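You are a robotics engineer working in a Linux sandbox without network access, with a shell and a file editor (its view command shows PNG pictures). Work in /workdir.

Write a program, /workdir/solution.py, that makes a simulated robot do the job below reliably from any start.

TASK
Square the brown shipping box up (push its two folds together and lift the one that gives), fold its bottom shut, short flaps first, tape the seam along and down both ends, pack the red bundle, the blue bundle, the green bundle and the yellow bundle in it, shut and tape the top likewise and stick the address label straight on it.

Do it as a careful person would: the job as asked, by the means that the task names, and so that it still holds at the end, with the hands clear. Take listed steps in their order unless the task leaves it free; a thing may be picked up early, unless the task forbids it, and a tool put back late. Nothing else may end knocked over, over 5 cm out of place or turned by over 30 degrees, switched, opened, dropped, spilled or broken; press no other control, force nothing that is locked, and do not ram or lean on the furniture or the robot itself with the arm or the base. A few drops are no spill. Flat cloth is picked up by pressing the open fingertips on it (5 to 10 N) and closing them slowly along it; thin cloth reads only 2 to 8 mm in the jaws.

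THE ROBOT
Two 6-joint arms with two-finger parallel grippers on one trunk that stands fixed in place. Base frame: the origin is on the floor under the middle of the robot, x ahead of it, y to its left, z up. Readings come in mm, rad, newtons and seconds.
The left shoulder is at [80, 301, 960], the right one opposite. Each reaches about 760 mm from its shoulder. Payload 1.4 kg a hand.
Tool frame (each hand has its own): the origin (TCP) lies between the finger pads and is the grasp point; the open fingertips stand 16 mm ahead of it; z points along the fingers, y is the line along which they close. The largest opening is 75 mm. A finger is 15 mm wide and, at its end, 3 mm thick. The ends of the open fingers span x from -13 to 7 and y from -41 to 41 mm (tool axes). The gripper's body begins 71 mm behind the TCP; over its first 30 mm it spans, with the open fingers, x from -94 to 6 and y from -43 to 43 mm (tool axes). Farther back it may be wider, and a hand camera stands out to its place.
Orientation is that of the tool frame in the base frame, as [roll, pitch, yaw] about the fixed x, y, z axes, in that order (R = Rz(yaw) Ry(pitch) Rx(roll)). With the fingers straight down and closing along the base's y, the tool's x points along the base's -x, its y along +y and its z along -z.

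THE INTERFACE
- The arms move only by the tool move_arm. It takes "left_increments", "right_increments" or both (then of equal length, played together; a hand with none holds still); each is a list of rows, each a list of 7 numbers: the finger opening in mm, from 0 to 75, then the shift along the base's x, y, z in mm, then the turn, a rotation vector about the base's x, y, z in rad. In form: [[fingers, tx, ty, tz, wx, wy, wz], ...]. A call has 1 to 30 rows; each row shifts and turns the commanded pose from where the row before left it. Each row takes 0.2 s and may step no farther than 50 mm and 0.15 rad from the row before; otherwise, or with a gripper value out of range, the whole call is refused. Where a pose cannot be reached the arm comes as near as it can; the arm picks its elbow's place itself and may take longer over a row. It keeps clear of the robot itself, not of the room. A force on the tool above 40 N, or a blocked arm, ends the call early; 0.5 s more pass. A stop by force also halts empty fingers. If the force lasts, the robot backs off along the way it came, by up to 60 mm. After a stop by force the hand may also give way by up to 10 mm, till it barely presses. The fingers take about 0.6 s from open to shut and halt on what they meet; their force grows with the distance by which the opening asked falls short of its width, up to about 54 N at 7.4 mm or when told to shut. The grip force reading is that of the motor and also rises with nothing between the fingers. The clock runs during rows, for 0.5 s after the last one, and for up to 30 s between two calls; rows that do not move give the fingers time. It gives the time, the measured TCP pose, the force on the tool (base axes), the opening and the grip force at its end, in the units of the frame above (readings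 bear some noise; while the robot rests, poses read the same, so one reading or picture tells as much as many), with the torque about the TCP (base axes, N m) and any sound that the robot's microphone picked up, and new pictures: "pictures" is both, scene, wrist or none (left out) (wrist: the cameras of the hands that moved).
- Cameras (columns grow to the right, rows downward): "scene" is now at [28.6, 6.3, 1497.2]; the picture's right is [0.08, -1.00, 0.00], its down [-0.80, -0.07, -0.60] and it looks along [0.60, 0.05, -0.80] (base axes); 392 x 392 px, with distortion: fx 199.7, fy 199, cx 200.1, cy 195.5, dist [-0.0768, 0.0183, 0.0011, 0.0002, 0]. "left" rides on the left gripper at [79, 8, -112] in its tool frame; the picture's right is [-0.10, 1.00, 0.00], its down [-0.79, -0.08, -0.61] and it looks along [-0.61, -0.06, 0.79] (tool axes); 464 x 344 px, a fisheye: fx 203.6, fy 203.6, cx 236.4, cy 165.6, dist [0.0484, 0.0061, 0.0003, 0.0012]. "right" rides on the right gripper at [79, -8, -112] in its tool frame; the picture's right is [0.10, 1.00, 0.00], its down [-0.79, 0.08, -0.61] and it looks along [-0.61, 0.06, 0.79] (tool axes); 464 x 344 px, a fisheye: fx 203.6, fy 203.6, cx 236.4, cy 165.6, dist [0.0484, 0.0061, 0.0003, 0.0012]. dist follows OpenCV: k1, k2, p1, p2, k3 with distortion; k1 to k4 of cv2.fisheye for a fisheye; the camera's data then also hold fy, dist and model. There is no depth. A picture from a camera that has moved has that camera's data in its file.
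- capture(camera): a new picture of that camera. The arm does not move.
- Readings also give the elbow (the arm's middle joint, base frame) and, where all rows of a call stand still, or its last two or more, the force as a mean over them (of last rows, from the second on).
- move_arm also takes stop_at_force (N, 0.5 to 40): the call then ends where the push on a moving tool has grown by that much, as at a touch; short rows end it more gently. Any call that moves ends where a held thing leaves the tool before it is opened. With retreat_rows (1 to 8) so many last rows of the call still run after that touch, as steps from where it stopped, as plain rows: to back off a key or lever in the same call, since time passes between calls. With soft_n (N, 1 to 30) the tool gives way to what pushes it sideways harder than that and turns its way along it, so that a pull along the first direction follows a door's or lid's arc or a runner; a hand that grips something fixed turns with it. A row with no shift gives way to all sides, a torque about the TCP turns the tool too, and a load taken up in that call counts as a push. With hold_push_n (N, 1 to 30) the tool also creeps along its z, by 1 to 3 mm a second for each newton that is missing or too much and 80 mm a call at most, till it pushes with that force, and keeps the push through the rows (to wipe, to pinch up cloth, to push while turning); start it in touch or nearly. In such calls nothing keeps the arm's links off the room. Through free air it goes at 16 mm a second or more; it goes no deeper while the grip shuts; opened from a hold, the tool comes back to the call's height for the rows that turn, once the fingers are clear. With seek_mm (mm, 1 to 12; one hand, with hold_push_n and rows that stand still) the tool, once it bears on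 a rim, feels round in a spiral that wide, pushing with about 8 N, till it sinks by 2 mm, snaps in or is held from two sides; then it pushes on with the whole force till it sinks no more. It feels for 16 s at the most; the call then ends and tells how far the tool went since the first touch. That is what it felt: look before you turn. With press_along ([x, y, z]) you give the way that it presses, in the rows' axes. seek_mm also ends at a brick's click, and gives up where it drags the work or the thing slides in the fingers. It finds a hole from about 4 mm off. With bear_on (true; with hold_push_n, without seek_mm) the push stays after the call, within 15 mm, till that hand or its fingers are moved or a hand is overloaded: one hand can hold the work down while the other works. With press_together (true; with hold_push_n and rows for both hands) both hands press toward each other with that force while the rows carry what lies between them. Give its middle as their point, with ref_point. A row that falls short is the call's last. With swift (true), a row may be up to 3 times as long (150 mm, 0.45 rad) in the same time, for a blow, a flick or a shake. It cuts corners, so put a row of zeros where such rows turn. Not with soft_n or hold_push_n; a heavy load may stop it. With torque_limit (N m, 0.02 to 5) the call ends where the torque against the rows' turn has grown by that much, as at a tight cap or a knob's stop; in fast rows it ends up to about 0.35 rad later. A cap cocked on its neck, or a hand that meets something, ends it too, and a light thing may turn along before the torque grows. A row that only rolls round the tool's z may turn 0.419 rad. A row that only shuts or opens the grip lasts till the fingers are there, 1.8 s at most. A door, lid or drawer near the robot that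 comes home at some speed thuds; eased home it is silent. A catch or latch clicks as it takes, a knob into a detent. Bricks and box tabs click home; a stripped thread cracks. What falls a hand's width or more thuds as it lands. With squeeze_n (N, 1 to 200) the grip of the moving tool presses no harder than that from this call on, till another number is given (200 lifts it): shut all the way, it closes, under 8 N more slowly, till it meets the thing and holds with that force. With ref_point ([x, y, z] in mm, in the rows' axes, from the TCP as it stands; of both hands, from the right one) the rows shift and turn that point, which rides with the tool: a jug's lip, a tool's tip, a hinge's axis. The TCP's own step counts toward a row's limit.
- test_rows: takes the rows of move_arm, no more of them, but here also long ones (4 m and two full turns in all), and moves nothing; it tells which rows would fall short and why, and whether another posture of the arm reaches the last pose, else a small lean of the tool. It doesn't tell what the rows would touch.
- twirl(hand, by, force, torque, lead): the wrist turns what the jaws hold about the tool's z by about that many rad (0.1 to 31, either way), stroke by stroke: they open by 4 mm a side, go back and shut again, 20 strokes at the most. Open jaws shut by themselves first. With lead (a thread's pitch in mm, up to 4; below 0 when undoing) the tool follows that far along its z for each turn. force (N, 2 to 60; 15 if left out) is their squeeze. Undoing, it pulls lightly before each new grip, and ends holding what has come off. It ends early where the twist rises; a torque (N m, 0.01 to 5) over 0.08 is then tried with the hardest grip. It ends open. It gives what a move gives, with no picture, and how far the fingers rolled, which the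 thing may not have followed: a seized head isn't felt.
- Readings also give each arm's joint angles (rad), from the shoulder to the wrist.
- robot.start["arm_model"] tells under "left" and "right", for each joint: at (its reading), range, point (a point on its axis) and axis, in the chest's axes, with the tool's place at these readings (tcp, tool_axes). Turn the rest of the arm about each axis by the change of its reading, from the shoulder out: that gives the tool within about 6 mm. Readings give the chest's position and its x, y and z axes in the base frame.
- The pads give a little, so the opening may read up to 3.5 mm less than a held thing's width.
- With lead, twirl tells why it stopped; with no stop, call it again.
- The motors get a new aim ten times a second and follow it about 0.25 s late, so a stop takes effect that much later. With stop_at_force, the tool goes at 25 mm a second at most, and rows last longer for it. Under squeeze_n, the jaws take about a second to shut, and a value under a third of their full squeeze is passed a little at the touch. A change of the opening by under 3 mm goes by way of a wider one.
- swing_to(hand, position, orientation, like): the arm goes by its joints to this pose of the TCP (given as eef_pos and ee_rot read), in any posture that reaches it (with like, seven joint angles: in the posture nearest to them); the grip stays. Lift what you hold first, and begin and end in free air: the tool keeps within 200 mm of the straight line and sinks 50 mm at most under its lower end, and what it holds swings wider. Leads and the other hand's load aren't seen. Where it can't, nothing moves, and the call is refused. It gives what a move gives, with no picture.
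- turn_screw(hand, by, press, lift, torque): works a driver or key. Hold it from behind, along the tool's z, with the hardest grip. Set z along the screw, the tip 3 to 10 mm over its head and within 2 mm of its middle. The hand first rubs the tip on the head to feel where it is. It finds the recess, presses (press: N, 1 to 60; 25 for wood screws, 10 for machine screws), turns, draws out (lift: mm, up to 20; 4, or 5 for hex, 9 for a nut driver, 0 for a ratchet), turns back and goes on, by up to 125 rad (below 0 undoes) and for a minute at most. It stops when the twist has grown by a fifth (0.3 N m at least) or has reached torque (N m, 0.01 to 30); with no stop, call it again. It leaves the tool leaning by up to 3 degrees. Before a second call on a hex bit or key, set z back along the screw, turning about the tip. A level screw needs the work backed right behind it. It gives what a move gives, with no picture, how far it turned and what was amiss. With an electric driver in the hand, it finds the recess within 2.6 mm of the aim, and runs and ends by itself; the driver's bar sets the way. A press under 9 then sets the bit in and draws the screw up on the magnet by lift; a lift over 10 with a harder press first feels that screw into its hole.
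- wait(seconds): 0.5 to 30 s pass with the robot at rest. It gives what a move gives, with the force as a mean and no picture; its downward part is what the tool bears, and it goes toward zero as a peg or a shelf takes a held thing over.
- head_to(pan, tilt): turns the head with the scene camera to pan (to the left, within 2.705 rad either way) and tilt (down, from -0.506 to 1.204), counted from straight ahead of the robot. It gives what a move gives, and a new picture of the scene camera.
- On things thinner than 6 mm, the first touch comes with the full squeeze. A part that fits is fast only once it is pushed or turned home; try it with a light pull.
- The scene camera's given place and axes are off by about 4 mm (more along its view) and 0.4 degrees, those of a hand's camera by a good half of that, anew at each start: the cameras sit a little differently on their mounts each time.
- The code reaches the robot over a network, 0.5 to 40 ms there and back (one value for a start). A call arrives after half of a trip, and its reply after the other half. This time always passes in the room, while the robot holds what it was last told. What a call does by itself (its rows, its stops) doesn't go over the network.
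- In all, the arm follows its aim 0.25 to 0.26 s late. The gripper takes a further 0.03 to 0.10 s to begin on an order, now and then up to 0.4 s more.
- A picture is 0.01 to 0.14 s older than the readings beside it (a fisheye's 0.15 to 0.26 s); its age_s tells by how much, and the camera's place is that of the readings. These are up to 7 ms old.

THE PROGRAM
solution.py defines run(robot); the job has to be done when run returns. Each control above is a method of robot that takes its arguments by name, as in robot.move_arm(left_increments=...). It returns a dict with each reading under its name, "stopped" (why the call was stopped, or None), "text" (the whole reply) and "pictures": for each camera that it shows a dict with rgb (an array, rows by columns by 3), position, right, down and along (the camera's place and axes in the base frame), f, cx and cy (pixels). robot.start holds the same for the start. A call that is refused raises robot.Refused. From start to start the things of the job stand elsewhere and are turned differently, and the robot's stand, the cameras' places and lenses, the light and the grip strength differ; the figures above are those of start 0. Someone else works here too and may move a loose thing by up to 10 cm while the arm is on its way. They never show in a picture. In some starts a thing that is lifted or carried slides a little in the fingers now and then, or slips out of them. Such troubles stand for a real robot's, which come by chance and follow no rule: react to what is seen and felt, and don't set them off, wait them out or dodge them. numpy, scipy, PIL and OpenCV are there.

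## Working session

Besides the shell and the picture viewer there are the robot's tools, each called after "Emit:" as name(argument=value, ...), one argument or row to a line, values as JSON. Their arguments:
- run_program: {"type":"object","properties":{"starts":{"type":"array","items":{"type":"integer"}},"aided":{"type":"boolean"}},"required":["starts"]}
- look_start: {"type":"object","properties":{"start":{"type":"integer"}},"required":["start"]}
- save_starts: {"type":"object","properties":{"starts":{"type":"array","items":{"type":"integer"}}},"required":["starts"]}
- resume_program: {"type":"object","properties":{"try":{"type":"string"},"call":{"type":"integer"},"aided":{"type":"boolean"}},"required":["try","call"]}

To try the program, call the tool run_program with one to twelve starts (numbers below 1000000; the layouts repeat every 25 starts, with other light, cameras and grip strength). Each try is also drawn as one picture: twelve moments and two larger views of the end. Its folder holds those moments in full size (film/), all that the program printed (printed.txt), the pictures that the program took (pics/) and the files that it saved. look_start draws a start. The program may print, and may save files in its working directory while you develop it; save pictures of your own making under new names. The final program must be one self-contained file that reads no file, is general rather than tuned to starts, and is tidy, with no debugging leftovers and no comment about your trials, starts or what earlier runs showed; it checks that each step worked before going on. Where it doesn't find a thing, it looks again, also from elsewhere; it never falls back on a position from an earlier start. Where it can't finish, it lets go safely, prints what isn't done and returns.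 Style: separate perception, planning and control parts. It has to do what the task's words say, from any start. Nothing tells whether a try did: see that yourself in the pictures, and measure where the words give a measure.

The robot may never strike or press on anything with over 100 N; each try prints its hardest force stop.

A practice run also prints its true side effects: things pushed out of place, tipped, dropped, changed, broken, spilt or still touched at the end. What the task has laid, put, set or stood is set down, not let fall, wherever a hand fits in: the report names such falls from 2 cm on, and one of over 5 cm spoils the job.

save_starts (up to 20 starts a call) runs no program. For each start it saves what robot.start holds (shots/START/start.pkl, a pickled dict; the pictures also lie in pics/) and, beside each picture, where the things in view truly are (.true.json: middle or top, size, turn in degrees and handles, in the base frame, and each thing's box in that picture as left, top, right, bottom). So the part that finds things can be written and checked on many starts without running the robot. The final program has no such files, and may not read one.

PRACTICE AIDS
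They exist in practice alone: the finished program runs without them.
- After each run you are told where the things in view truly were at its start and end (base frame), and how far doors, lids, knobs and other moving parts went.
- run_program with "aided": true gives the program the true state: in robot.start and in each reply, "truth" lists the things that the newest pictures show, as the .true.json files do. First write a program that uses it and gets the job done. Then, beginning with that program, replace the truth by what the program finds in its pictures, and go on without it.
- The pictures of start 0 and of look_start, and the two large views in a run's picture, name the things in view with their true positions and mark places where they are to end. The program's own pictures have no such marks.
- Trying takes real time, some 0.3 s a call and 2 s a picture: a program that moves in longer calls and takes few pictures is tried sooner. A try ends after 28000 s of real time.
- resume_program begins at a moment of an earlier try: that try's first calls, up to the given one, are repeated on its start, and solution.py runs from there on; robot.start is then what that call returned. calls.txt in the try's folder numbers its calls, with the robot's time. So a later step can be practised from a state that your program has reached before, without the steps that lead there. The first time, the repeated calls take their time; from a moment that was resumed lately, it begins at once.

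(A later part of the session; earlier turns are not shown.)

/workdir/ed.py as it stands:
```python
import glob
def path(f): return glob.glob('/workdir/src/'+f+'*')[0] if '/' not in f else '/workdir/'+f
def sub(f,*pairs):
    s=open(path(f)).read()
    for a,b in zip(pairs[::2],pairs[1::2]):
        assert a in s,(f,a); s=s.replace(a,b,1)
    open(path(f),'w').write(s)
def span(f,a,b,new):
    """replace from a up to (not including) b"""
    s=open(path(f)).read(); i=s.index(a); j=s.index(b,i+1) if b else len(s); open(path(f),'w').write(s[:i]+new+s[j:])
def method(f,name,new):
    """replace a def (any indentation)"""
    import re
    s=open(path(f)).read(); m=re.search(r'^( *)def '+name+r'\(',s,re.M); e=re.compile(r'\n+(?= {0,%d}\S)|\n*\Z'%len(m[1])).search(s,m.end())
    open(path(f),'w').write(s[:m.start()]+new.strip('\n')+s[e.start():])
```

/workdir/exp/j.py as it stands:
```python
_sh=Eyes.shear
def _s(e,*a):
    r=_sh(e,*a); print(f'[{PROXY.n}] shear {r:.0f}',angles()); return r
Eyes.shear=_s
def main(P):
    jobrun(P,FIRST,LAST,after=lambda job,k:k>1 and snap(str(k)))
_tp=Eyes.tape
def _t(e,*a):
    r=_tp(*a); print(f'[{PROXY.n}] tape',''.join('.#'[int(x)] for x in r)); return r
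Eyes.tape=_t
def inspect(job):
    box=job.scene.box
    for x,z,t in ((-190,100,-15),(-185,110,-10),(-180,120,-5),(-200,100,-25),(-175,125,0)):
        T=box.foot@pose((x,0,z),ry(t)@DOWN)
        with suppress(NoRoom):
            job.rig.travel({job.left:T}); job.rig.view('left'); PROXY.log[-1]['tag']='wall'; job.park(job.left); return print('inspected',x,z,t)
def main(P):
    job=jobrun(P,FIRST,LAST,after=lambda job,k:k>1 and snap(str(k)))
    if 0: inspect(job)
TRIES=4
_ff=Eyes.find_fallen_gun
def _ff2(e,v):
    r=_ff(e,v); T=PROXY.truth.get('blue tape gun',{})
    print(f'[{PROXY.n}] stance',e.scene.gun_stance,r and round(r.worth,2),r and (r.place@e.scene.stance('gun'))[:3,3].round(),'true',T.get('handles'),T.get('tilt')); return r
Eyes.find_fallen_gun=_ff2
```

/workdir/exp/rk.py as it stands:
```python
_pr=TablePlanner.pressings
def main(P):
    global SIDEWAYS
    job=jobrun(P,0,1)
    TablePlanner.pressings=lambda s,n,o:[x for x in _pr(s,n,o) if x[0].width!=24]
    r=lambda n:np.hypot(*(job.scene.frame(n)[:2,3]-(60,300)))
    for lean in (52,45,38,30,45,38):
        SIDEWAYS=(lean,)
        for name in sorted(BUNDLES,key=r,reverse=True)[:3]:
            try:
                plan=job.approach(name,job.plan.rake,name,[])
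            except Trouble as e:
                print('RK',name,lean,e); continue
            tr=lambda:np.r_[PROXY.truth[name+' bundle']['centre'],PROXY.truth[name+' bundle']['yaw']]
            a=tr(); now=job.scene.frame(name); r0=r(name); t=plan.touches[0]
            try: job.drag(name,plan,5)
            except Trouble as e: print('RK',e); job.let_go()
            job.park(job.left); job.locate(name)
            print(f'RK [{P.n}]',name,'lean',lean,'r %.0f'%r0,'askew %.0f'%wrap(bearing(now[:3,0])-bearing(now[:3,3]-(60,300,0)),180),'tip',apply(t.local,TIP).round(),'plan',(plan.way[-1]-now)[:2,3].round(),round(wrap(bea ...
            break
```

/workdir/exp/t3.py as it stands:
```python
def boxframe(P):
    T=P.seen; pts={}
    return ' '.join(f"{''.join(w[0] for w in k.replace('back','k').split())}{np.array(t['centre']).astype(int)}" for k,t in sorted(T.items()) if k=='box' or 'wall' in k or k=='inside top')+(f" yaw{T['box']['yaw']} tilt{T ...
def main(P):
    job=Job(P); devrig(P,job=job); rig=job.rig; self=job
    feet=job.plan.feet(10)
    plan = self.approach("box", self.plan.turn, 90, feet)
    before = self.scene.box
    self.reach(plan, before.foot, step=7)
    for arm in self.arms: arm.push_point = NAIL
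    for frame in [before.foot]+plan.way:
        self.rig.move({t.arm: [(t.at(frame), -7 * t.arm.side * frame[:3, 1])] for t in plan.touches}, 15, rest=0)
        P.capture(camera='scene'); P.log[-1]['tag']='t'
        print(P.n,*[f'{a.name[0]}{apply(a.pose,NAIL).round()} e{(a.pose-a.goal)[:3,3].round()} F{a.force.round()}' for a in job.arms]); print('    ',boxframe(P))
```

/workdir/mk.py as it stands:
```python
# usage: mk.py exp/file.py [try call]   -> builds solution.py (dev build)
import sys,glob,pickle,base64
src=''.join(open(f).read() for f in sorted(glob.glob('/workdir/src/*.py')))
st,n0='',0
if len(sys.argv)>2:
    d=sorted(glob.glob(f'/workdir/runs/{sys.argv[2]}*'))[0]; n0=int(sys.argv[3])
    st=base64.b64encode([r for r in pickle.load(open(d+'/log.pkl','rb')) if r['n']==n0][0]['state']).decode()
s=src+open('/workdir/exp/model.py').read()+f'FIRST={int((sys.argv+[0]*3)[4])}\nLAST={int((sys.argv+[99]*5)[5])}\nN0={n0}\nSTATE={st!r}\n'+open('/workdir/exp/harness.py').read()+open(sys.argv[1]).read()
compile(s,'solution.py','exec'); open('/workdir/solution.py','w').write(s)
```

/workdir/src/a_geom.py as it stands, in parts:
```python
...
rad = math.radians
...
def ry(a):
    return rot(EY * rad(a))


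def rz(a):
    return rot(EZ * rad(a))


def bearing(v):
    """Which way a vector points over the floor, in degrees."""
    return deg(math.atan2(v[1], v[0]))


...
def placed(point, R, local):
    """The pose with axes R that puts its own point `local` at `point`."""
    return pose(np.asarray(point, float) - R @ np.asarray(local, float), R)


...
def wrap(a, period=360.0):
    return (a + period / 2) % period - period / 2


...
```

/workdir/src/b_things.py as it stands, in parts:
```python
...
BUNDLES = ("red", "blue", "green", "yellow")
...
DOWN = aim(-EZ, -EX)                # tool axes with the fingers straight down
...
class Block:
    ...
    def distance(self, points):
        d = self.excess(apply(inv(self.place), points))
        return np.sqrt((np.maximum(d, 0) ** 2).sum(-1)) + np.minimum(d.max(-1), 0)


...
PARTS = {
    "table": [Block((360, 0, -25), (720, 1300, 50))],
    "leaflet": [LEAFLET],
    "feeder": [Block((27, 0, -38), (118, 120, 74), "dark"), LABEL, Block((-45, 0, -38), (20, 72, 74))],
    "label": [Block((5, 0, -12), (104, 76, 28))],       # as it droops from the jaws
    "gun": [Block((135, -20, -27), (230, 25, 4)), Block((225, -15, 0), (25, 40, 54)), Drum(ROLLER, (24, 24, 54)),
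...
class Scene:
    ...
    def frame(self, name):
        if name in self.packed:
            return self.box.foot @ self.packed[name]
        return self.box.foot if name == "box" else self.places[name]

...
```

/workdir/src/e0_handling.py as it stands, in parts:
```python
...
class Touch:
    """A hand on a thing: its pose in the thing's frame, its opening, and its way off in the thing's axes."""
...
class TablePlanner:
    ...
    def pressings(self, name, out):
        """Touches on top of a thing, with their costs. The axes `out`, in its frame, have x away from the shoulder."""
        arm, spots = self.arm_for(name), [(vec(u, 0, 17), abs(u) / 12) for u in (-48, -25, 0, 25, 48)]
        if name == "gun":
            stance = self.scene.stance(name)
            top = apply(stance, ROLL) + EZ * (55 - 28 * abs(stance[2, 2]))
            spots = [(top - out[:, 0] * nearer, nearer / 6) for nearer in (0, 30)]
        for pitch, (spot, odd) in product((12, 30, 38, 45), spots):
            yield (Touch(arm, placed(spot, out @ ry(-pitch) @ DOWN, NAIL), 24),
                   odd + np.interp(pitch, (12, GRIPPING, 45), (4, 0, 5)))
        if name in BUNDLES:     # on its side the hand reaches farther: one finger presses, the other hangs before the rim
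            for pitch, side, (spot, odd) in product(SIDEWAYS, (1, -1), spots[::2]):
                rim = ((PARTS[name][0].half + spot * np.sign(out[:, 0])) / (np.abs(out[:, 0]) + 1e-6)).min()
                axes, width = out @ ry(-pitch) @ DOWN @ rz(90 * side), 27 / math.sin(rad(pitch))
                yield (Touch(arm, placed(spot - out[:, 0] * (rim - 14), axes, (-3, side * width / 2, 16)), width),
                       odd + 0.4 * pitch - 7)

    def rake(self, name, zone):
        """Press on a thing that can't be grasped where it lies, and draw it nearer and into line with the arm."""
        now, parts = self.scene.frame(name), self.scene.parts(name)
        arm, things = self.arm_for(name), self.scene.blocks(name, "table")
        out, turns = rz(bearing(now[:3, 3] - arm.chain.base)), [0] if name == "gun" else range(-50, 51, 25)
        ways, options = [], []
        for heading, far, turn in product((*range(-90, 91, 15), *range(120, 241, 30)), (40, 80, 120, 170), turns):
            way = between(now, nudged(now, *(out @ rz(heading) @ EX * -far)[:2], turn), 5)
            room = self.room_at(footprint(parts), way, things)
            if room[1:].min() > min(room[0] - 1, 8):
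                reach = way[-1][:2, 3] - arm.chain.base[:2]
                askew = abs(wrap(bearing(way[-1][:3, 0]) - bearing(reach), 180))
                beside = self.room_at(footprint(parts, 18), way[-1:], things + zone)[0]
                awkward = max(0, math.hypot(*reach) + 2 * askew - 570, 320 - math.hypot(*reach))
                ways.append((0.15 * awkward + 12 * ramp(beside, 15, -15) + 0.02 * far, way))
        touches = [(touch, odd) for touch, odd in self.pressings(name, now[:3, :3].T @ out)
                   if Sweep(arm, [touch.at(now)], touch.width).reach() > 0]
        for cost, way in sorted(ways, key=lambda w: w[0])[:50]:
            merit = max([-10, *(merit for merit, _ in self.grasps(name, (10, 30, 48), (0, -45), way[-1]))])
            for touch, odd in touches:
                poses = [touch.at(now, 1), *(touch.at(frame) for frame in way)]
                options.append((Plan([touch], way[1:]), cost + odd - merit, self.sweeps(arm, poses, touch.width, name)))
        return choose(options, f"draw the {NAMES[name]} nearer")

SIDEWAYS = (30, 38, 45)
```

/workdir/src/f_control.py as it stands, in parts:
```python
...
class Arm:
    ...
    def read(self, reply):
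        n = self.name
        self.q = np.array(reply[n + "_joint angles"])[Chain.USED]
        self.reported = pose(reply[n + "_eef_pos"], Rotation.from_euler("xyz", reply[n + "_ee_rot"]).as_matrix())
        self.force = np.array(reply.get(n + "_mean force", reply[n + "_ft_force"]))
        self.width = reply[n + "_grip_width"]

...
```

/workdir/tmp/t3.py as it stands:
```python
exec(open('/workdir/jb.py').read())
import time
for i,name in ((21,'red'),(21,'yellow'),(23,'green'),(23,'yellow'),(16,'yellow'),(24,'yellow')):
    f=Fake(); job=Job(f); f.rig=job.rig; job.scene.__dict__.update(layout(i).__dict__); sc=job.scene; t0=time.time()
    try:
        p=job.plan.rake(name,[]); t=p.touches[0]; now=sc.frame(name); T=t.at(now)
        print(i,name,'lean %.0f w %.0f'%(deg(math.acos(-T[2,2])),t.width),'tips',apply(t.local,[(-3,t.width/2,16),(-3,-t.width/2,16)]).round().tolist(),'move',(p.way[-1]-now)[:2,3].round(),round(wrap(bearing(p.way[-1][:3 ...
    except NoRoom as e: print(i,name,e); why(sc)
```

Emit:
run_program(
  starts=[21,46,23,24],
  aided=true,
)

```text
start 21: the program ran to its end; ended at 311 s after 209 calls; force stops 0; side effects: none; picture: runs/076_start21/film.png
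truly, at the start (base frame, mm): brown shipping box middle [522.0, 151.0, 742.0], turned -78.0 degrees; red bundle middle [742.0, 162.0, 757.0], turned -110.0 degrees; brown shipping box inside top [478.0, 141.0, 828.0], turned -78.0 degrees; blue bundle middle [468.0, 405.0, 757.0], turned -7.0 degrees; green bundle middle [641.0, 351.0, 757.0], turned 9.0 degrees; yellow bundle middle [727.0, 434.0, 757.0], turned -7.0 degrees; address label middle [557.0, -405.0, 815.0], turned -119.0 degrees; brown shipping box back bottom flap middle [467.0, -36.0, 752.0], turned to 0.0 degrees (shut 90.0, open 0.0); brown shipping box front bottom flap middle [430.0, 130.0, 742.0], turned to 0.0 degrees (shut 90.0, open 0.0); brown shipping box left bottom flap middle [427.0, 166.0, 749.0], turned to 0.0 degrees (shut 90.0, open 0.0); brown shipping box back wall middle [559.0, -15.0, 752.0], turned to 178.0 degrees (shut 90.0, open 0.0); brown shipping box left wall middle [514.0, 185.0, 749.0], turned to 2.0 degrees (shut 90.0, open 0.0); brown shipping box back top flap middle [650.0, 5.0, 752.0], turned to 0.0 degrees (shut 90.0, open 0.0)
truly, at the end (base frame, mm): brown shipping box middle [474.0, 74.0, 742.0], turned -92.0 degrees; red bundle middle [479.0, 298.0, 757.0], turned -10.0 degrees; brown shipping box inside top [430.0, 75.0, 828.0], turned -92.0 degrees; blue bundle middle [489.0, 428.0, 757.0], turned -14.0 degrees; green bundle middle [641.0, 351.0, 757.0], turned 9.0 degrees; yellow bundle middle [525.0, 582.0, 757.0], turned -1.0 degrees; address label middle [557.0, -405.0, 815.0], turned -119.0 degrees; blue tape gun middle [436.0, -456.0, 769.0], turned -83.0 degrees
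truly, parts that move: brown shipping box back bottom flap turns from 90 (shut) to 0 (open) degrees: 0 at the start, 0 to 0 on the way, 0 at the end; brown shipping box front bottom flap turns from 90 (shut) to 0 (open) degrees: 0 at the start, 0 to 0.1 on the way, 0.1 at the end; brown shipping box left bottom flap turns from 90 (shut) to 0 (open) degrees: 0 at the start, 0 to 0 on the way, 0 at the end; brown shipping box back wall turns from 90 (shut) to 0 (open) degrees: 178 at the start, 178 to 178 on the way, 178 at the end; brown shipping box left wall turns from 90 (shut) to 0 (open) degrees: 2 at the start, 2 to 2 on the way, 2 at the end; brown shipping box back top flap turns from 90 (shut) to 0 (open) degrees: 0 at the start, 0 to 0 on the way, 0 at the end; brown shipping box left top flap turns from 90 (shut) to 0 (open) degrees: 0 at the start, 0 to 0 on the way, 0 at the end; brown shipping box front top flap turns from 90 (shut) to 0 (open) degrees: 0 at the start, 0 to 0.1 on the way, 0.1 at the end

start 46: the program ran to its end; ended at 281 s after 182 calls; force stops 0; side effects: none; picture: runs/076_start46/film.png
truly, at the start (base frame, mm): red bundle middle [742.0, 162.0, 757.0], turned -110.0 degrees; brown shipping box inside top [478.0, 141.0, 828.0], turned -78.0 degrees; blue bundle middle [468.0, 405.0, 757.0], turned -7.0 degrees; green bundle middle [641.0, 351.0, 757.0], turned 9.0 degrees; yellow bundle middle [727.0, 434.0, 757.0], turned -7.0 degrees; address label middle [557.0, -405.0, 815.0], turned -119.0 degrees; brown shipping box back bottom flap middle [467.0, -36.0, 752.0], turned to 0.0 degrees (shut 90.0, open 0.0); brown shipping box right bottom flap middle [478.0, -69.0, 745.0], turned to -0.0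 degrees (shut 90.0, open 0.0); brown shipping box front bottom flap middle [430.0, 130.0, 742.0], turned to 0.0 degrees (shut 90.0, open 0.0); brown shipping box left bottom flap middle [427.0, 166.0, 749.0], turned to 0.0 degrees (shut 90.0, open 0.0); brown shipping box back wall middle [559.0, -15.0, 752.0], turned to 178.0 degrees (shut 90.0, open 0.0); brown shipping box left wall middle [514.0, 185.0, 749.0], turned to 2.0 degrees (shut 90.0, open 0.0); brown shipping box left top flap middle [602.0, 204.0, 749.0], turned to 0.0 degrees (shut 90.0, open 0.0); brown shipping box back top flap middle [650.0, 5.0, 752.0], turned to 0.0 degrees (shut 90.0, open 0.0); blue tape gun middle [609.0, -222.0, 769.0], turned 4.0 degrees
truly, at the end (base frame, mm): brown shipping box middle [474.0, 72.0, 742.0], turned -92.0 degrees; red bundle middle [684.0, 189.0, 757.0], turned -124.0 degrees; brown shipping box inside top [429.0, 73.0, 828.0], turned -92.0 degrees; blue bundle middle [468.0, 405.0, 757.0], turned -7.0 degrees; green bundle middle [641.0, 351.0, 757.0], turned 9.0 degrees; yellow bundle middle [582.0, 540.0, 757.0], turned -22.0 degrees; address label middle [557.0, -405.0, 815.0], turned -119.0 degrees; blue tape gun middle [400.0, -424.0, 769.0], turned 64.0 degrees
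truly, parts that move: brown shipping box back bottom flap turns from 90 (shut) to 0 (open) degrees: 0 at the start, 0 to 0 on the way, 0 at the end; brown shipping box right bottom flap turns from 90 (shut) to 0 (open) degrees: -0 at the start, -0 to -0 on the way, 0 at the end; brown shipping box front bottom flap turns from 90 (shut) to 0 (open) degrees: 0 at the start, 0 to 0.1 on the way, 0.1 at the end; brown shipping box left bottom flap turns from 90 (shut) to 0 (open) degrees: 0 at the start, 0 to 0 on the way, 0 at the end; brown shipping box back wall turns from 90 (shut) to 0 (open) degrees: 178 at the start, 178 to 178 on the way, 178 at the end; brown shipping box left wall turns from 90 (shut) to 0 (open) degrees: 2 at the start, 2 to 2 on the way, 2 at the end; brown shipping box left top flap turns from 90 (shut) to 0 (open) degrees: 0 at the start, 0 to 0 on the way, 0 at the end; brown shipping box back top flap turns from 90 (shut) to 0 (open) degrees: 0 at the start, 0 to 0 on the way, 0 at the end

start 23: the program ran to its end; ended at 279 s after 189 calls; force stops 0; side effects: none; picture: runs/076_start23/film.png
truly, at the start (base frame, mm): red bundle middle [525.0, 355.0, 757.0], turned -162.0 degrees; brown shipping box inside top [471.0, 134.0, 828.0], turned -110.0 degrees; blue bundle middle [449.0, 493.0, 757.0], turned -107.0 degrees; green bundle middle [689.0, 375.0, 757.0], turned -88.0 degrees; yellow bundle middle [648.0, 539.0, 757.0], turned 105.0 degrees; address label middle [549.0, -399.0, 815.0], turned -82.0 degrees; brown shipping box back bottom flap middle [368.0, -9.0, 752.0], turned to 0.0 degrees (shut 90.0, open 0.0); brown shipping box back wall middle [456.0, -41.0, 752.0], turned to 178.0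 degrees (shut 90.0, open 0.0); brown shipping box left bottom flap middle [440.0, 182.0, 749.0], turned to 0.0 degrees (shut 90.0, open 0.0); brown shipping box front bottom flap middle [425.0, 151.0, 742.0], turned to 0.0 degrees (shut 90.0, open 0.0); brown shipping box left wall middle [525.0, 152.0, 749.0], turned to 2.0 degrees (shut 90.0, open 0.0); brown shipping box back top flap middle [545.0, -72.0, 752.0], turned to 0.0 degrees (shut 90.0, open 0.0); brown shipping box left top flap middle [610.0, 122.0, 749.0], turned to 0.0 degrees (shut 90.0, open 0.0)
truly, at the end (base frame, mm): red bundle middle [554.0, 417.0, 757.0], turned 163.0 degrees; brown shipping box inside top [400.0, 68.0, 828.0], turned -87.0 degrees; blue bundle middle [449.0, 493.0, 757.0], turned -107.0 degrees; green bundle middle [647.0, 366.0, 757.0], turned -89.0 degrees; yellow bundle middle [605.0, 565.0, 757.0], turned 72.0 degrees; address label middle [549.0, -399.0, 815.0], turned -82.0 degrees; blue tape gun middle [422.0, -445.0, 769.0], turned -83.0 degrees
truly, parts that move: brown shipping box back bottom flap turns from 90 (shut) to 0 (open) degrees: 0 at the start, 0 to 0 on the way, 0 at the end; brown shipping box back wall turns from 90 (shut) to 0 (open) degrees: 178 at the start, 178 to 178 on the way, 178 at the end; brown shipping box left bottom flap turns from 90 (shut) to 0 (open) degrees: 0 at the start, 0 to 0 on the way, 0 at the end; brown shipping box front bottom flap turns from 90 (shut) to 0 (open) degrees: 0 at the start, 0 to 0.1 on the way, 0.1 at the end; brown shipping box left wall turns from 90 (shut) to 0 (open) degrees: 2 at the start, 2 to 2 on the way, 2 at the end; brown shipping box back top flap turns from 90 (shut) to 0 (open) degrees: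 0 at the start, 0 to 0 on the way, 0 at the end; brown shipping box left top flap turns from 90 (shut) to 0 (open) degrees: 0 at the start, 0 to 0 on the way, 0 at the end; brown shipping box front top flap turns from 90 (shut) to 0 (open) degrees: 0 at the start, 0 to 0.1 on the way, 0.1 at the end

start 24: the program ran to its end; ended at 295 s after 189 calls; force stops 0; side effects: none; picture: runs/076_start24/film.png
truly, at the start (base frame, mm): brown shipping box middle [422.0, 131.0, 742.0], turned -85.0 degrees; red bundle middle [502.0, 371.0, 757.0], turned -11.0 degrees; brown shipping box inside top [377.0, 128.0, 828.0], turned -85.0 degrees; blue bundle middle [350.0, 460.0, 757.0], turned -62.0 degrees; green bundle middle [602.0, 513.0, 757.0], turned 45.0 degrees; yellow bundle middle [657.0, 325.0, 757.0], turned 92.0 degrees; address label middle [341.0, -461.0, 815.0], turned -76.0 degrees; brown shipping box back bottom flap middle [342.0, -46.0, 752.0], turned to 0.0 degrees (shut 90.0, open 0.0); brown shipping box front bottom flap middle [328.0, 124.0, 742.0], turned to 0.0 degrees (shut 90.0, open 0.0); brown shipping box left bottom flap middle [329.0, 159.0, 749.0], turned to 0.0 degrees (shut 90.0, open 0.0); brown shipping box back wall middle [435.0, -38.0, 752.0], turned to 178.0 degrees (shut 90.0, open 0.0); brown shipping box left wall middle [419.0, 166.0, 749.0], turned to 2.0 degrees (shut 90.0, open 0.0); brown shipping box back top flap middle [529.0, -30.0, 752.0], turned to 0.0 degrees (shut 90.0, open 0.0); brown shipping box front top flap middle [515.0, 139.0, 742.0], turned to 0.0 degrees (shut 90.0, open 0.0); brown shipping box left top flap middle [508.0, 174.0, 749.0], turned to 0.0 degrees (shut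 90.0, open 0.0); blue tape gun middle [558.0, -266.0, 769.0], turned 11.0 degrees
truly, at the end (base frame, mm): brown shipping box middle [448.0, 73.0, 742.0], turned -89.0 degrees; red bundle middle [463.0, 523.0, 757.0], turned 60.0 degrees; brown shipping box inside top [404.0, 73.0, 828.0], turned -89.0 degrees; blue bundle middle [350.0, 460.0, 757.0], turned -62.0 degrees; green bundle middle [521.0, 371.0, 757.0], turned 62.0 degrees; yellow bundle middle [632.0, 326.0, 762.0], turned 94.0 degrees; address label middle [341.0, -461.0, 815.0], turned -76.0 degrees; label feeder middle [366.0, -454.0, 777.0], turned -76.0 degrees; blue tape gun middle [543.0, -476.0, 769.0], turned -83.0 degrees
truly, parts that move: brown shipping box back bottom flap turns from 90 (shut) to 0 (open) degrees: 0 at the start, 0 to 0 on the way, 0 at the end; brown shipping box front bottom flap turns from 90 (shut) to 0 (open) degrees: 0 at the start, 0 to 0.1 on the way, 0.1 at the end; brown shipping box left bottom flap turns from 90 (shut) to 0 (open) degrees: 0 at the start, 0 to 0 on the way, 0 at the end; brown shipping box back wall turns from 90 (shut) to 0 (open) degrees: 178 at the start, 178 to 178 on the way, 178 at the end; brown shipping box left wall turns from 90 (shut) to 0 (open) degrees: 2 at the start, 2 to 2 on the way, 2 at the end; brown shipping box back top flap turns from 90 (shut) to 0 (open) degrees: 0 at the start, 0 to 0 on the way, 0 at the end; brown shipping box front top flap turns from 90 (shut) to 0 (open) degrees: 0 at the start, 0 to 0.1 on the way, 0.1 at the end; brown shipping box left top flap turns from 90 (shut) to 0 (open) degrees: 0 at the start, 0 to 0 on the way, 0 at the end
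```

```bash
cd /workdir && for s in 21 46 23 24; do echo "-- $s"; grep "RK\|NOT FOUND\|!" runs/076_start$s/out.txt | cut -c1-200; done
```

```text
-- 21
[105] see1 red NOT FOUND 
RK [123] red lean 52 r 694 askew 81 tip [-54.  19.   4.] plan [-36.  18.] -50 true [-3.  6.  0. -2.]
RK [140] red lean 45 r 691 askew 81 tip [48. 22.  4.] plan [-108.   52.] 50 true [ 4. -2.  0. -1.]
RK [158] red lean 38 r 696 askew 77 tip [45. 26.  3.] plan [-108.   53.] 50 true [-105.   63.    0.   52.]
RK [175] yellow lean 30 r 675 askew -18 tip [28. 28.  4.] plan [-111.  129.] 25 true [-102.  122.    0.    3.]
RK [192] yellow lean 45 r 613 askew -28 tip [41. 25.  4.] plan [-112.   43.] 25 true [-100.   26.    0.    3.]
RK [209] red lean 38 r 583 askew -52 tip [70. 23.  3.] plan [-157.   64.] 50 true [-159.   69.    0.   51.]
-- 46
[79] see1 red NOT FOUND 
RK [97] red lean 52 r 688 askew 81 tip [-54.  19.   4.] plan [-30.  26.] -50 true [-1.  3.  0. -1.]
RK [114] red lean 45 r 689 askew 83 tip [48. 22.  4.] plan [-108.   53.] 50 true [-33.  12.   5.  -4.]
RK [130] yellow lean 38 r 672 askew -17 tip [70. 24.  3.] plan [-16.  78.] 25 true [ -8.  27.   0. -19.]
RK [147] yellow lean 30 r 670 askew -41 tip [31. 31.  4.] plan [-145.   88.] 25 true [-137.   79.    0.    4.]
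RK [165] red lean 45 r 660 askew 77 tip [  2. -23.   4.] plan [-13.  38.] -25 true [1. 0. 0. 0.]
RK [182] red lean 38 r 657 askew 73 tip [-43. -27.   3.] plan [-60.  52.] 50 true [-25.  12.  -5.  -9.]
-- 23
RK [106] yellow lean 52 r 626 askew 78 tip [  7. -19.   4.] plan [-37.  16.] -50 true [0. 1. 0. 0.]
RK [122] yellow lean 45 r 625 askew 79 tip [  7. -21.   4.] plan [-37. -15.] -50 true [-1.  2.  0. -7.]
RK [138] yellow lean 38 r 625 askew 73 tip [ 11. -25.   3.] plan [-32. -24.] -50 true [-5. -4.  0. -9.]
RK [155] green lean 30 r 625 askew 85 tip [-48.  32.   4.] plan [-73. -95.] -25 true [-31.  -4.   5.   8.]
RK [172] yellow lean 45 r 619 askew 64 tip [ 14. -21.   4.] plan [-37.  16.] -50 true [-37.  27.   0. -17.]
RK [189] green lean 38 r 599 askew -87 tip [-50.  26.   3.] plan [-31. -74.] -50 true [-11.  -5.  -5.  -9.]
-- 24
[89] see1 yellow NOT FOUND 
RK [107] yellow lean 52 r 582 askew -90 tip [ -3. -19.   4.] plan [-117.   26.] 50 true [0. 0. 0. 0.]
RK [123] yellow lean 45 r 582 askew 89 tip [ 3. 22.  4.] plan [-117.   25.] 50 true [5. 1. 0. 1.]
RK [139] yellow lean 38 r 587 askew -88 tip [ -4. -26.   3.] plan [-117.   25.] 50 true [4. 2. 0. 1.]
RK [156] yellow lean 30 r 592 askew -87 tip [ 4. 32.  4.] plan [-117.   25.] 50 true [-34.  -2.   5.   0.]
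RK [173] green lean 45 r 563 askew 23 tip [  4. -25.   4.] plan [ 15. -37.] -25 true [ 29. -18.   0.  17.]
RK [189] green lean 38 r 584 askew 42 tip [ 25. -27.   4.] plan [-110. -129.] 0 true [-110. -124.    0.    0.]
```

```bash
cd /workdir && cat > tmp/e.py <<'E'
exec(open('/workdir/ed.py').read())
span('e0','        if name in BUNDLES:     # on its side','    def rake(','''        if name in BUNDLES:     # on its side the hand reaches farther: one finger presses, one hangs before the rim
            for pitch, side, (spot, odd) in product(SIDEWAYS, (1, -1), spots[::2]):
                rim = ((PARTS[name][0].half + spot * np.sign(out[:, 0])) / (np.abs(out[:, 0]) + 1e-6)).min()
                axes, width = out @ ry(-pitch) @ DOWN @ rz(90 * side), 28 / math.sin(rad(pitch))
                local = placed(spot - out @ (rim + 6, 0, 28), axes, (-3, -side * width / 2, 16))
                yield Touch(arm, local, width), odd + 0.5 * pitch - 8

''')
sub('e0','SIDEWAYS = (30, 38, 45)','SIDEWAYS = (34, 38, 42)')
sub('exp/rk.py','(52,45,38,30,45,38)','(42,38,34,42,38,34)','[:3]:','[:3]:','key=r,','key=lambda n:r(n)+2*abs(wrap(bearing(job.scene.frame(n)[:3,0])-bearing(job.scene.frame(n)[:3,3]-(60,300,0)),180)),')
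E
python3 tmp/e.py; python3 tmp/t3.py; python3 mk.py exp/rk.py
```

```text
21 red lean 38 w 45 tips [[-4.0, 28.0, -11.0], [1.0, -7.0, 17.0]] move [-25.  76.] 25 reach 17 2.0s
21 yellow lean 38 w 24 tips [[45.0, -14.0, 23.0], [37.0, 9.0, 23.0]] move [-114.   38.] 25 reach 42 2.3s
23 green lean 38 w 24 tips [[38.0, -6.0, 23.0], [14.0, -8.0, 23.0]] move [ -47. -110.] 50 reach 39 2.7s
23 yellow lean 38 w 24 tips [[-13.0, 6.0, 23.0], [11.0, 9.0, 23.0]] move [-79. -10.] -50 reach 43 2.5s
16 yellow lean 38 w 24 tips [[12.0, -8.0, 23.0], [-12.0, -6.0, 23.0]] move [-110.   49.] -50 reach 69 2.5s
24 yellow lean 30 w 24 tips [[-12.0, 8.0, 21.0], [12.0, 8.0, 21.0]] move [-27. -29.] 50 reach 48 3.0s
```

Emit:
run_program(
  starts=[21,46,71,23,24],
  aided=true,
)

```text
start 21: the program ran to its end; ended at 281 s after 192 calls; force stops 0; side effects: none; picture: runs/077_start21/film.png
truly, at the start (base frame, mm): brown shipping box middle [522.0, 151.0, 742.0], turned -78.0 degrees; red bundle middle [742.0, 162.0, 757.0], turned -110.0 degrees; brown shipping box inside top [478.0, 141.0, 828.0], turned -78.0 degrees; blue bundle middle [468.0, 405.0, 757.0], turned -7.0 degrees; green bundle middle [641.0, 351.0, 757.0], turned 9.0 degrees; yellow bundle middle [727.0, 434.0, 757.0], turned -7.0 degrees; address label middle [557.0, -405.0, 815.0], turned -119.0 degrees; brown shipping box back bottom flap middle [467.0, -36.0, 752.0], turned to 0.0 degrees (shut 90.0, open 0.0); brown shipping box front bottom flap middle [430.0, 130.0, 742.0], turned to 0.0 degrees (shut 90.0, open 0.0); brown shipping box left bottom flap middle [427.0, 166.0, 749.0], turned to 0.0 degrees (shut 90.0, open 0.0); brown shipping box back wall middle [559.0, -15.0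, 752.0], turned to 178.0 degrees (shut 90.0, open 0.0); brown shipping box left wall middle [514.0, 185.0, 749.0], turned to 2.0 degrees (shut 90.0, open 0.0); brown shipping box back top flap middle [650.0, 5.0, 752.0], turned to 0.0 degrees (shut 90.0, open 0.0)
truly, at the end (base frame, mm): red bundle middle [572.0, 272.0, 757.0], turned -18.0 degrees; brown shipping box inside top [428.0, 75.0, 828.0], turned -91.0 degrees; blue bundle middle [499.0, 427.0, 757.0], turned -15.0 degrees; green bundle middle [641.0, 351.0, 757.0], turned 9.0 degrees; yellow bundle middle [481.0, 631.0, 757.0], turned 15.0 degrees; address label middle [557.0, -405.0, 815.0], turned -119.0 degrees; blue tape gun middle [437.0, -455.0, 769.0], turned -83.0 degrees
truly, parts that move: brown shipping box back bottom flap turns from 90 (shut) to 0 (open) degrees: 0 at the start, 0 to 0 on the way, 0 at the end; brown shipping box front bottom flap turns from 90 (shut) to 0 (open) degrees: 0 at the start, 0 to 0.1 on the way, 0.1 at the end; brown shipping box left bottom flap turns from 90 (shut) to 0 (open) degrees: 0 at the start, 0 to 0 on the way, 0 at the end; brown shipping box back wall turns from 90 (shut) to 0 (open) degrees: 178 at the start, 178 to 178 on the way, 178 at the end; brown shipping box left wall turns from 90 (shut) to 0 (open) degrees: 2 at the start, 2 to 2 on the way, 2 at the end; brown shipping box back top flap turns from 90 (shut) to 0 (open) degrees: 0 at the start, 0 to 0 on the way, 0 at the end; brown shipping box left top flap turns from 90 (shut) to 0 (open) degrees: 0 at the start, 0 to 0 on the way, 0 at the end; brown shipping box front top flap turns from 90 (shut) to 0 (open) degrees: 0 at the start, 0 to 0.1 on the way, 0.1 at the end

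start 46: the program ran to its end; ended at 297 s after 202 calls; force stops 0; side effects: none; picture: runs/077_start46/film.png
truly, at the start (base frame, mm): red bundle middle [742.0, 162.0, 757.0], turned -110.0 degrees; brown shipping box inside top [478.0, 141.0, 828.0], turned -78.0 degrees; blue bundle middle [468.0, 405.0, 757.0], turned -7.0 degrees; green bundle middle [641.0, 351.0, 757.0], turned 9.0 degrees; yellow bundle middle [727.0, 434.0, 757.0], turned -7.0 degrees; address label middle [557.0, -405.0, 815.0], turned -119.0 degrees; brown shipping box back bottom flap middle [467.0, -36.0, 752.0], turned to 0.0 degrees (shut 90.0, open 0.0); brown shipping box right bottom flap middle [478.0, -69.0, 745.0], turned to -0.0 degrees (shut 90.0, open 0.0); brown shipping box front bottom flap middle [430.0, 130.0, 742.0], turned to 0.0 degrees (shut 90.0, open 0.0); brown shipping box left bottom flap middle [427.0, 166.0, 749.0], turned to 0.0 degrees (shut 90.0, open 0.0); brown shipping box back wall middle [559.0, -15.0, 752.0], turned to 178.0 degrees (shut 90.0, open 0.0); brown shipping box left wall middle [514.0, 185.0, 749.0], turned to 2.0 degrees (shut 90.0, open 0.0); brown shipping box left top flap middle [602.0, 204.0, 749.0], turned to 0.0 degrees (shut 90.0, open 0.0); brown shipping box back top flap middle [650.0, 5.0, 752.0], turned to 0.0 degrees (shut 90.0, open 0.0); blue tape gun middle [609.0, -222.0, 769.0], turned 4.0 degrees
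truly, at the end (base frame, mm): red bundle middle [487.0, 294.0, 757.0], turned -9.0 degrees; brown shipping box inside top [431.0, 73.0, 828.0], turned -91.0 degrees; blue bundle middle [499.0, 427.0, 757.0], turned -14.0 degrees; green bundle middle [641.0, 351.0, 757.0], turned 9.0 degrees; yellow bundle middle [490.0, 596.0, 757.0], turned 11.0 degrees; address label middle [557.0, -405.0, 815.0], turned -119.0 degrees; blue tape gun middle [398.0, -423.0, 769.0], turned 63.0 degrees
truly, parts that move: brown shipping box back bottom flap turns from 90 (shut) to 0 (open) degrees: 0 at the start, 0 to 0 on the way, 0 at the end; brown shipping box right bottom flap turns from 90 (shut) to 0 (open) degrees: -0 at the start, -0 to -0 on the way, -0 at the end; brown shipping box front bottom flap turns from 90 (shut) to 0 (open) degrees: 0 at the start, 0 to 0.1 on the way, 0.1 at the end; brown shipping box left bottom flap turns from 90 (shut) to 0 (open) degrees: 0 at the start, 0 to 0 on the way, 0 at the end; brown shipping box back wall turns from 90 (shut) to 0 (open) degrees: 178 at the start, 178 to 178 on the way, 178 at the end; brown shipping box left wall turns from 90 (shut) to 0 (open) degrees: 2 at the start, 2 to 2 on the way, 2 at the end; brown shipping box left top flap turns from 90 (shut) to 0 (open) degrees: 0 at the start, 0 to 0 on the way, 0 at the end; brown shipping box back top flap turns from 90 (shut) to 0 (open) degrees: 0 at the start, 0 to 0 on the way, 0 at the end

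start 71: the program ran to its end; ended at 285 s after 194 calls; force stops 0; side effects: none; picture: runs/077_start71/film.png
truly, at the start (base frame, mm): brown shipping box middle [522.0, 151.0, 742.0], turned -78.0 degrees; red bundle middle [742.0, 162.0, 757.0], turned -110.0 degrees; brown shipping box inside top [478.0, 141.0, 828.0], turned -78.0 degrees; blue bundle middle [468.0, 405.0, 757.0], turned -7.0 degrees; green bundle middle [641.0, 351.0, 757.0], turned 9.0 degrees; yellow bundle middle [727.0, 434.0, 757.0], turned -7.0 degrees; address label middle [557.0, -405.0, 815.0], turned -119.0 degrees; brown shipping box back bottom flap middle [467.0, -36.0, 752.0], turned to 0.0 degrees (shut 90.0, open 0.0); brown shipping box front bottom flap middle [430.0, 130.0, 742.0], turned to 0.0 degrees (shut 90.0, open 0.0); brown shipping box left bottom flap middle [427.0, 166.0, 749.0], turned to 0.0 degrees (shut 90.0, open 0.0); brown shipping box back wall middle [559.0, -15.0, 752.0], turned to 178.0 degrees (shut 90.0, open 0.0); brown shipping box left wall middle [514.0, 185.0, 749.0], turned to 2.0 degrees (shut 90.0, open 0.0); brown shipping box back top flap middle [650.0, 5.0, 752.0], turned to 0.0 degrees (shut 90.0, open 0.0); brown shipping box left top flap middle [602.0, 204.0, 749.0], turned to 0.0 degrees (shut 90.0, open 0.0)
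truly, at the end (base frame, mm): red bundle middle [482.0, 292.0, 757.0], turned -9.0 degrees; brown shipping box inside top [430.0, 75.0, 828.0], turned -92.0 degrees; blue bundle middle [500.0, 425.0, 757.0], turned -15.0 degrees; green bundle middle [641.0, 351.0, 757.0], turned 9.0 degrees; yellow bundle middle [496.0, 588.0, 757.0], turned 9.0 degrees; address label middle [557.0, -405.0, 815.0], turned -119.0 degrees; blue tape gun middle [399.0, -425.0, 769.0], turned 64.0 degrees
truly, parts that move: brown shipping box back bottom flap turns from 90 (shut) to 0 (open) degrees: 0 at the start, 0 to 0 on the way, 0 at the end; brown shipping box front bottom flap turns from 90 (shut) to 0 (open) degrees: 0 at the start, 0 to 0.1 on the way, 0.1 at the end; brown shipping box left bottom flap turns from 90 (shut) to 0 (open) degrees: 0 at the start, 0 to 0 on the way, 0 at the end; brown shipping box back wall turns from 90 (shut) to 0 (open) degrees: 178 at the start, 178 to 178 on the way, 178 at the end; brown shipping box left wall turns from 90 (shut) to 0 (open) degrees: 2 at the start, 2 to 2 on the way, 2 at the end; brown shipping box back top flap turns from 90 (shut) to 0 (open) degrees: 0 at the start, 0 to 0 on the way, 0 at the end; brown shipping box left top flap turns from 90 (shut) to 0 (open) degrees: 0 at the start, 0 to 0 on the way, 0 at the end; brown shipping box front top flap turns from 90 (shut) to 0 (open) degrees: 0 at the start, 0 to 0.1 on the way, 0.1 at the end

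start 23: the program ran to its end; ended at 276 s after 194 calls; force stops 0; side effects: none; picture: runs/077_start23/film.png
truly, at the start (base frame, mm): red bundle middle [525.0, 355.0, 757.0], turned -162.0 degrees; brown shipping box inside top [471.0, 134.0, 828.0], turned -110.0 degrees; blue bundle middle [449.0, 493.0, 757.0], turned -107.0 degrees; green bundle middle [689.0, 375.0, 757.0], turned -88.0 degrees; yellow bundle middle [648.0, 539.0, 757.0], turned 105.0 degrees; address label middle [549.0, -399.0, 815.0], turned -82.0 degrees; brown shipping box back bottom flap middle [368.0, -9.0, 752.0], turned to 0.0 degrees (shut 90.0, open 0.0); brown shipping box back wall middle [456.0, -41.0, 752.0], turned to 178.0 degrees (shut 90.0, open 0.0); brown shipping box left bottom flap middle [440.0, 182.0, 749.0], turned to 0.0 degrees (shut 90.0, open 0.0); brown shipping box front bottom flap middle [425.0, 151.0, 742.0], turned to 0.0 degrees (shut 90.0, open 0.0); brown shipping box left wall middle [525.0, 152.0, 749.0], turned to 2.0 degrees (shut 90.0, open 0.0); brown shipping box back top flap middle [545.0, -72.0, 752.0], turned to 0.0 degrees (shut 90.0, open 0.0); brown shipping box left top flap middle [610.0, 122.0, 749.0], turned to 0.0 degrees (shut 90.0, open 0.0)
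truly, at the end (base frame, mm): red bundle middle [555.0, 419.0, 757.0], turned 163.0 degrees; brown shipping box inside top [404.0, 74.0, 828.0], turned -88.0 degrees; blue bundle middle [449.0, 493.0, 757.0], turned -107.0 degrees; green bundle middle [497.0, 320.0, 757.0], turned -112.0 degrees; yellow bundle middle [626.0, 536.0, 757.0], turned 47.0 degrees; address label middle [549.0, -399.0, 815.0], turned -82.0 degrees; blue tape gun middle [421.0, -445.0, 769.0], turned -83.0 degrees
truly, parts that move: brown shipping box back bottom flap turns from 90 (shut) to 0 (open) degrees: 0 at the start, 0 to 0 on the way, 0 at the end; brown shipping box back wall turns from 90 (shut) to 0 (open) degrees: 178 at the start, 178 to 178 on the way, 178 at the end; brown shipping box left bottom flap turns from 90 (shut) to 0 (open) degrees: 0 at the start, 0 to 0 on the way, 0 at the end; brown shipping box front bottom flap turns from 90 (shut) to 0 (open) degrees: 0 at the start, 0 to 0.1 on the way, 0.1 at the end; brown shipping box left wall turns from 90 (shut) to 0 (open) degrees: 2 at the start, 2 to 2 on the way, 2 at the end; brown shipping box back top flap turns from 90 (shut) to 0 (open) degrees: 0 at the start, 0 to 0 on the way, 0 at the end; brown shipping box left top flap turns from 90 (shut) to 0 (open) degrees: 0 at the start, 0 to 0 on the way, 0 at the end; brown shipping box front top flap turns from 90 (shut) to 0 (open) degrees: 0 at the start, 0 to 0.1 on the way, 0.1 at the end

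start 24: the program ran to its end; ended at 281 s after 192 calls; force stops 0; side effects: none; picture: runs/077_start24/film.png
truly, at the start (base frame, mm): brown shipping box middle [422.0, 131.0, 742.0], turned -85.0 degrees; red bundle middle [502.0, 371.0, 757.0], turned -11.0 degrees; brown shipping box inside top [377.0, 128.0, 828.0], turned -85.0 degrees; blue bundle middle [350.0, 460.0, 757.0], turned -62.0 degrees; green bundle middle [602.0, 513.0, 757.0], turned 45.0 degrees; yellow bundle middle [657.0, 325.0, 757.0], turned 92.0 degrees; address label middle [341.0, -461.0, 815.0], turned -76.0 degrees; brown shipping box back bottom flap middle [342.0, -46.0, 752.0], turned to 0.0 degrees (shut 90.0, open 0.0); brown shipping box front bottom flap middle [328.0, 124.0, 742.0], turned to 0.0 degrees (shut 90.0, open 0.0); brown shipping box left bottom flap middle [329.0, 159.0, 749.0], turned to 0.0 degrees (shut 90.0, open 0.0); brown shipping box back wall middle [435.0, -38.0, 752.0], turned to 178.0 degrees (shut 90.0, open 0.0); brown shipping box left wall middle [419.0, 166.0, 749.0], turned to 2.0 degrees (shut 90.0, open 0.0); brown shipping box back top flap middle [529.0, -30.0, 752.0], turned to 0.0 degrees (shut 90.0, open 0.0); brown shipping box front top flap middle [515.0, 139.0, 742.0], turned to 0.0 degrees (shut 90.0, open 0.0); brown shipping box left top flap middle [508.0, 174.0, 749.0], turned to 0.0 degrees (shut 90.0, open 0.0); blue tape gun middle [558.0, -266.0, 769.0], turned 11.0 degrees
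truly, at the end (base frame, mm): red bundle middle [464.0, 524.0, 757.0], turned 58.0 degrees; brown shipping box inside top [402.0, 70.0, 828.0], turned -90.0 degrees; blue bundle middle [350.0, 460.0, 757.0], turned -62.0 degrees; green bundle middle [699.0, 413.0, 757.0], turned 37.0 degrees; yellow bundle middle [542.0, 355.0, 757.0], turned 120.0 degrees; address label middle [341.0, -461.0, 815.0], turned -76.0 degrees; label feeder middle [366.0, -454.0, 777.0], turned -76.0 degrees; blue tape gun middle [544.0, -479.0, 769.0], turned -83.0 degrees
truly, parts that move: brown shipping box back bottom flap turns from 90 (shut) to 0 (open) degrees: 0 at the start, 0 to 0 on the way, 0 at the end; brown shipping box front bottom flap turns from 90 (shut) to 0 (open) degrees: 0 at the start, 0 to 0.1 on the way, 0.1 at the end; brown shipping box left bottom flap turns from 90 (shut) to 0 (open) degrees: 0 at the start, 0 to 0 on the way, 0 at the end; brown shipping box back wall turns from 90 (shut) to 0 (open) degrees: 178 at the start, 178 to 178 on the way, 178 at the end; brown shipping box left wall turns from 90 (shut) to 0 (open) degrees: 2 at the start, 2 to 2 on the way, 2 at the end; brown shipping box back top flap turns from 90 (shut) to 0 (open) degrees: 0 at the start, 0 to 0 on the way, 0 at the end; brown shipping box front top flap turns from 90 (shut) to 0 (open) degrees: 0 at the start, 0 to 0.1 on the way, 0.1 at the end; brown shipping box left top flap turns from 90 (shut) to 0 (open) degrees: 0 at the start, 0 to 0 on the way, 0 at the end
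```

```bash
cd /workdir && R=$(ls runs | tail -1 | cut -c1-3); echo $R; for s in 21 46 71 23 24; do echo "-- $s"; grep "RK\|NOT FOUND\|!" runs/${R}_start$s/out.txt | cut -c1-200; done
```

```text
077
-- 21
[89] see1 red NOT FOUND 
RK [107] red lean 42 r 693 askew 81 tip [49. 14.  3.] plan [-107.   53.] 50 true [-105.   63.    0.   49.]
RK [124] yellow lean 38 r 672 askew -18 tip [ 9. 22.  3.] plan [-111.  128.] 25 true [-98. 130.   0.  22.]
RK [141] red lean 34 r 581 askew -54 tip [58.  9.  3.] plan [-63.  49.] 50 true [-65.  47.   0.  43.]
RK [158] yellow lean 42 r 620 askew -8 tip [58. 11.  3.] plan [-112.   42.] 25 true [-98.  25.   0.   4.]
RK green 38 there is no room or reach to draw the green bundle nearer
RK [174] yellow lean 38 r 548 askew -11 tip [55. 14.  3.] plan [-29.  28.] 0 true [-24.  25.   0.  -2.]
RK green 34 there is no room or reach to draw the green bundle nearer
RK [192] yellow lean 34 r 544 askew -15 tip [52. 17.  3.] plan [-36.  17.] 0 true [-26.  17.   0.  -2.]
-- 46
[101] see1 red NOT FOUND 
RK [119] red lean 42 r 691 askew 83 tip [49. 13.  3.] plan [-108.   53.] 50 true [-100.   64.    0.   52.]
RK [136] yellow lean 38 r 670 askew -17 tip [11. 22.  3.] plan [-112.  128.] 25 true [-100.  130.    0.   23.]
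RK [152] red lean 34 r 583 askew -50 tip [60.  9.  3.] plan [-157.   65.] 50 true [-155.   68.    0.   49.]
RK [167] yellow lean 42 r 619 askew -7 tip [58. 10.  3.] plan [-80.   7.] 0 true [-75.   0.   0.  -2.]
RK green 38 there is no room or reach to draw the green bundle nearer
RK [184] yellow lean 38 r 552 askew -14 tip [55. 17.  3.] plan [-34.  21.] 0 true [-32.  17.   0.  -2.]
RK green 34 there is no room or reach to draw the green bundle nearer
RK [202] yellow lean 34 r 535 askew -19 tip [49. 20.  3.] plan [-35.  19.] 0 true [-30.  15.   0.  -1.]
-- 71
[91] see1 red NOT FOUND 
RK [109] red lean 42 r 693 askew 84 tip [50. 13.  3.] plan [-108.   53.] 50 true [-101.   62.    0.   52.]
RK [126] yellow lean 38 r 672 askew -18 tip [ 9. 22.  3.] plan [-112.  128.] 25 true [-102.  130.    0.   23.]
RK [143] red lean 34 r 584 askew -50 tip [60.  9.  3.] plan [-157.   65.] 50 true [-159.   68.    0.   49.]
RK [160] yellow lean 42 r 616 askew -9 tip [58. 12.  3.] plan [-79. -13.] 0 true [-75. -21.   0.  -4.]
RK green 38 there is no room or reach to draw the green bundle nearer
RK [176] yellow lean 38 r 543 askew -15 tip [55.  5.  3.] plan [-33.  22.] 0 true [-31.  20.   0.  -1.]
RK green 34 there is no room or reach to draw the green bundle nearer
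RK [194] yellow lean 34 r 526 askew -18 tip [53. 20.  3.] plan [-28.  29.] 0 true [-23.  25.   0.  -2.]
-- 23
RK [111] green lean 42 r 622 askew 85 tip [-46.  13.   3.] plan [-74. -95.] -25 true [-77. -89.   0. -24.]
RK [128] yellow lean 38 r 626 askew 83 tip [  4. -10.   3.] plan [-79.  11.] -50 true [-78.  12.   0. -24.]
RK [145] green lean 34 r 546 askew 69 tip [-6.  8.  3.] plan [-115.   34.] 0 true [-115.   34.    0.    0.]
RK [160] yellow lean 42 r 559 askew 54 tip [-35. -13.   3.] plan [ 17. -36.] -50 true [ 34. -50.   0. -28.]
RK [177] yellow lean 38 r 571 askew 33 tip [-22. -13.   3.] plan [-23.  33.] -25 true [-11.  28.   0.  -5.]
RK [194] yellow lean 34 r 571 askew 23 tip [ -8. -14.   3.] plan [-16.  37.] -25 true [33.  7.  0. -1.]
-- 24
[90] see1 yellow NOT FOUND 
RK [108] yellow lean 42 r 583 askew -89 tip [ -3. -13.   3.] plan [-117.   26.] 50 true [-115.   30.    0.   28.]
RK [125] green lean 38 r 565 askew 23 tip [ -8. -21.   3.] plan [ 32. -24.] -25 true [ 46. -31.   0. -10.]
RK [141] green lean 34 r 600 askew 19 tip [  4. -15.   3.] plan [-18. -36.] -25 true [ 8. -9.  0. -2.]
RK [158] green lean 42 r 606 askew 20 tip [  6. -16.   3.] plan [-19. -35.] -25 true [19.  6.  0.  0.]
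RK [175] green lean 38 r 628 askew 18 tip [ 11. -16.   3.] plan [-18. -78.] -25 true [  6. -51.   0.  -3.]
RK [192] green lean 34 r 618 askew 19 tip [  4. -15.   3.] plan [-39.  -8.] -25 true [ 18. -15.   0.   7.]
```

```bash
cd /workdir
cat > tmp/e.py <<'E'
exec(open('/workdir/ed.py').read())
span('e0','            for pitch, side, (spot, odd) in product(SIDE','    def rake(','''            body, ahead = PARTS[name][0], out[:, 0]
            for pitch, side, (spot, odd) in product((36, 42), (1, -1), spots[::2]):
                to_rim = ((body.half + spot * np.sign(ahead)) / (np.abs(ahead) + 1e-6)).min()
                hanging, width = spot - out @ (to_rim + 6, 0, 28), 28 / math.sin(rad(pitch))
                local = placed(hanging, out @ ry(-pitch) @ DOWN @ rz(90 * side), (-3, -side * width / 2, 16))
                if body.distance(hanging) > 4:
                    yield Touch(arm, local, width), odd + 0.2 * pitch

''')
sub('e0','SIDEWAYS = (34, 38, 42)\n','')
E
python3 tmp/e.py; tail -5 src/e0_handling.py; python3 tmp/t3.py; TO=10 timeout 500 python3 fake.py 21 23 2>&1 | cut -c1-300; python3 mk.py exp/j.py
```

```text
                poses = [touch.at(now, 1), *(touch.at(frame) for frame in way)]
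                options.append((Plan([touch], way[1:]), cost + odd - merit, self.sweeps(arm, poses, touch.width, name)))
        return choose(options, f"draw the {NAMES[name]} nearer")


21 red lean 42 w 42 tips [[-4.0, 28.0, -11.0], [0.0, -2.0, 17.0]] move [-2. 40.] 25 reach 57 1.7s
21 yellow lean 38 w 24 tips [[45.0, -14.0, 23.0], [37.0, 9.0, 23.0]] move [-114.   38.] 25 reach 42 2.0s
23 green lean 38 w 24 tips [[38.0, -6.0, 23.0], [14.0, -8.0, 23.0]] move [ -47. -110.] 50 reach 39 2.4s
23 yellow lean 38 w 24 tips [[-13.0, 6.0, 23.0], [11.0, 9.0, 23.0]] move [-79. -10.] -50 reach 43 2.3s
16 yellow lean 38 w 24 tips [[12.0, -8.0, 23.0], [-12.0, -6.0, 23.0]] move [-110.   49.] -50 reach 69 2.2s
24 yellow lean 30 w 24 tips [[-12.0, 8.0, 21.0], [12.0, 8.0, 21.0]] move [-27. -29.] 50 reach 48 2.8s
23/0 ok p:gun p:red d:box p:gun p:gun p:red p:blu RAKE38 p:gre RAKE38 p:yel  t=488 cpu=43
21/0 ok p:gun d:box p:gun p:gun RAKE42 RAKE30 p:red p:blu p:gre p:gre p:yel p:yel  t=510 cpu=49
```

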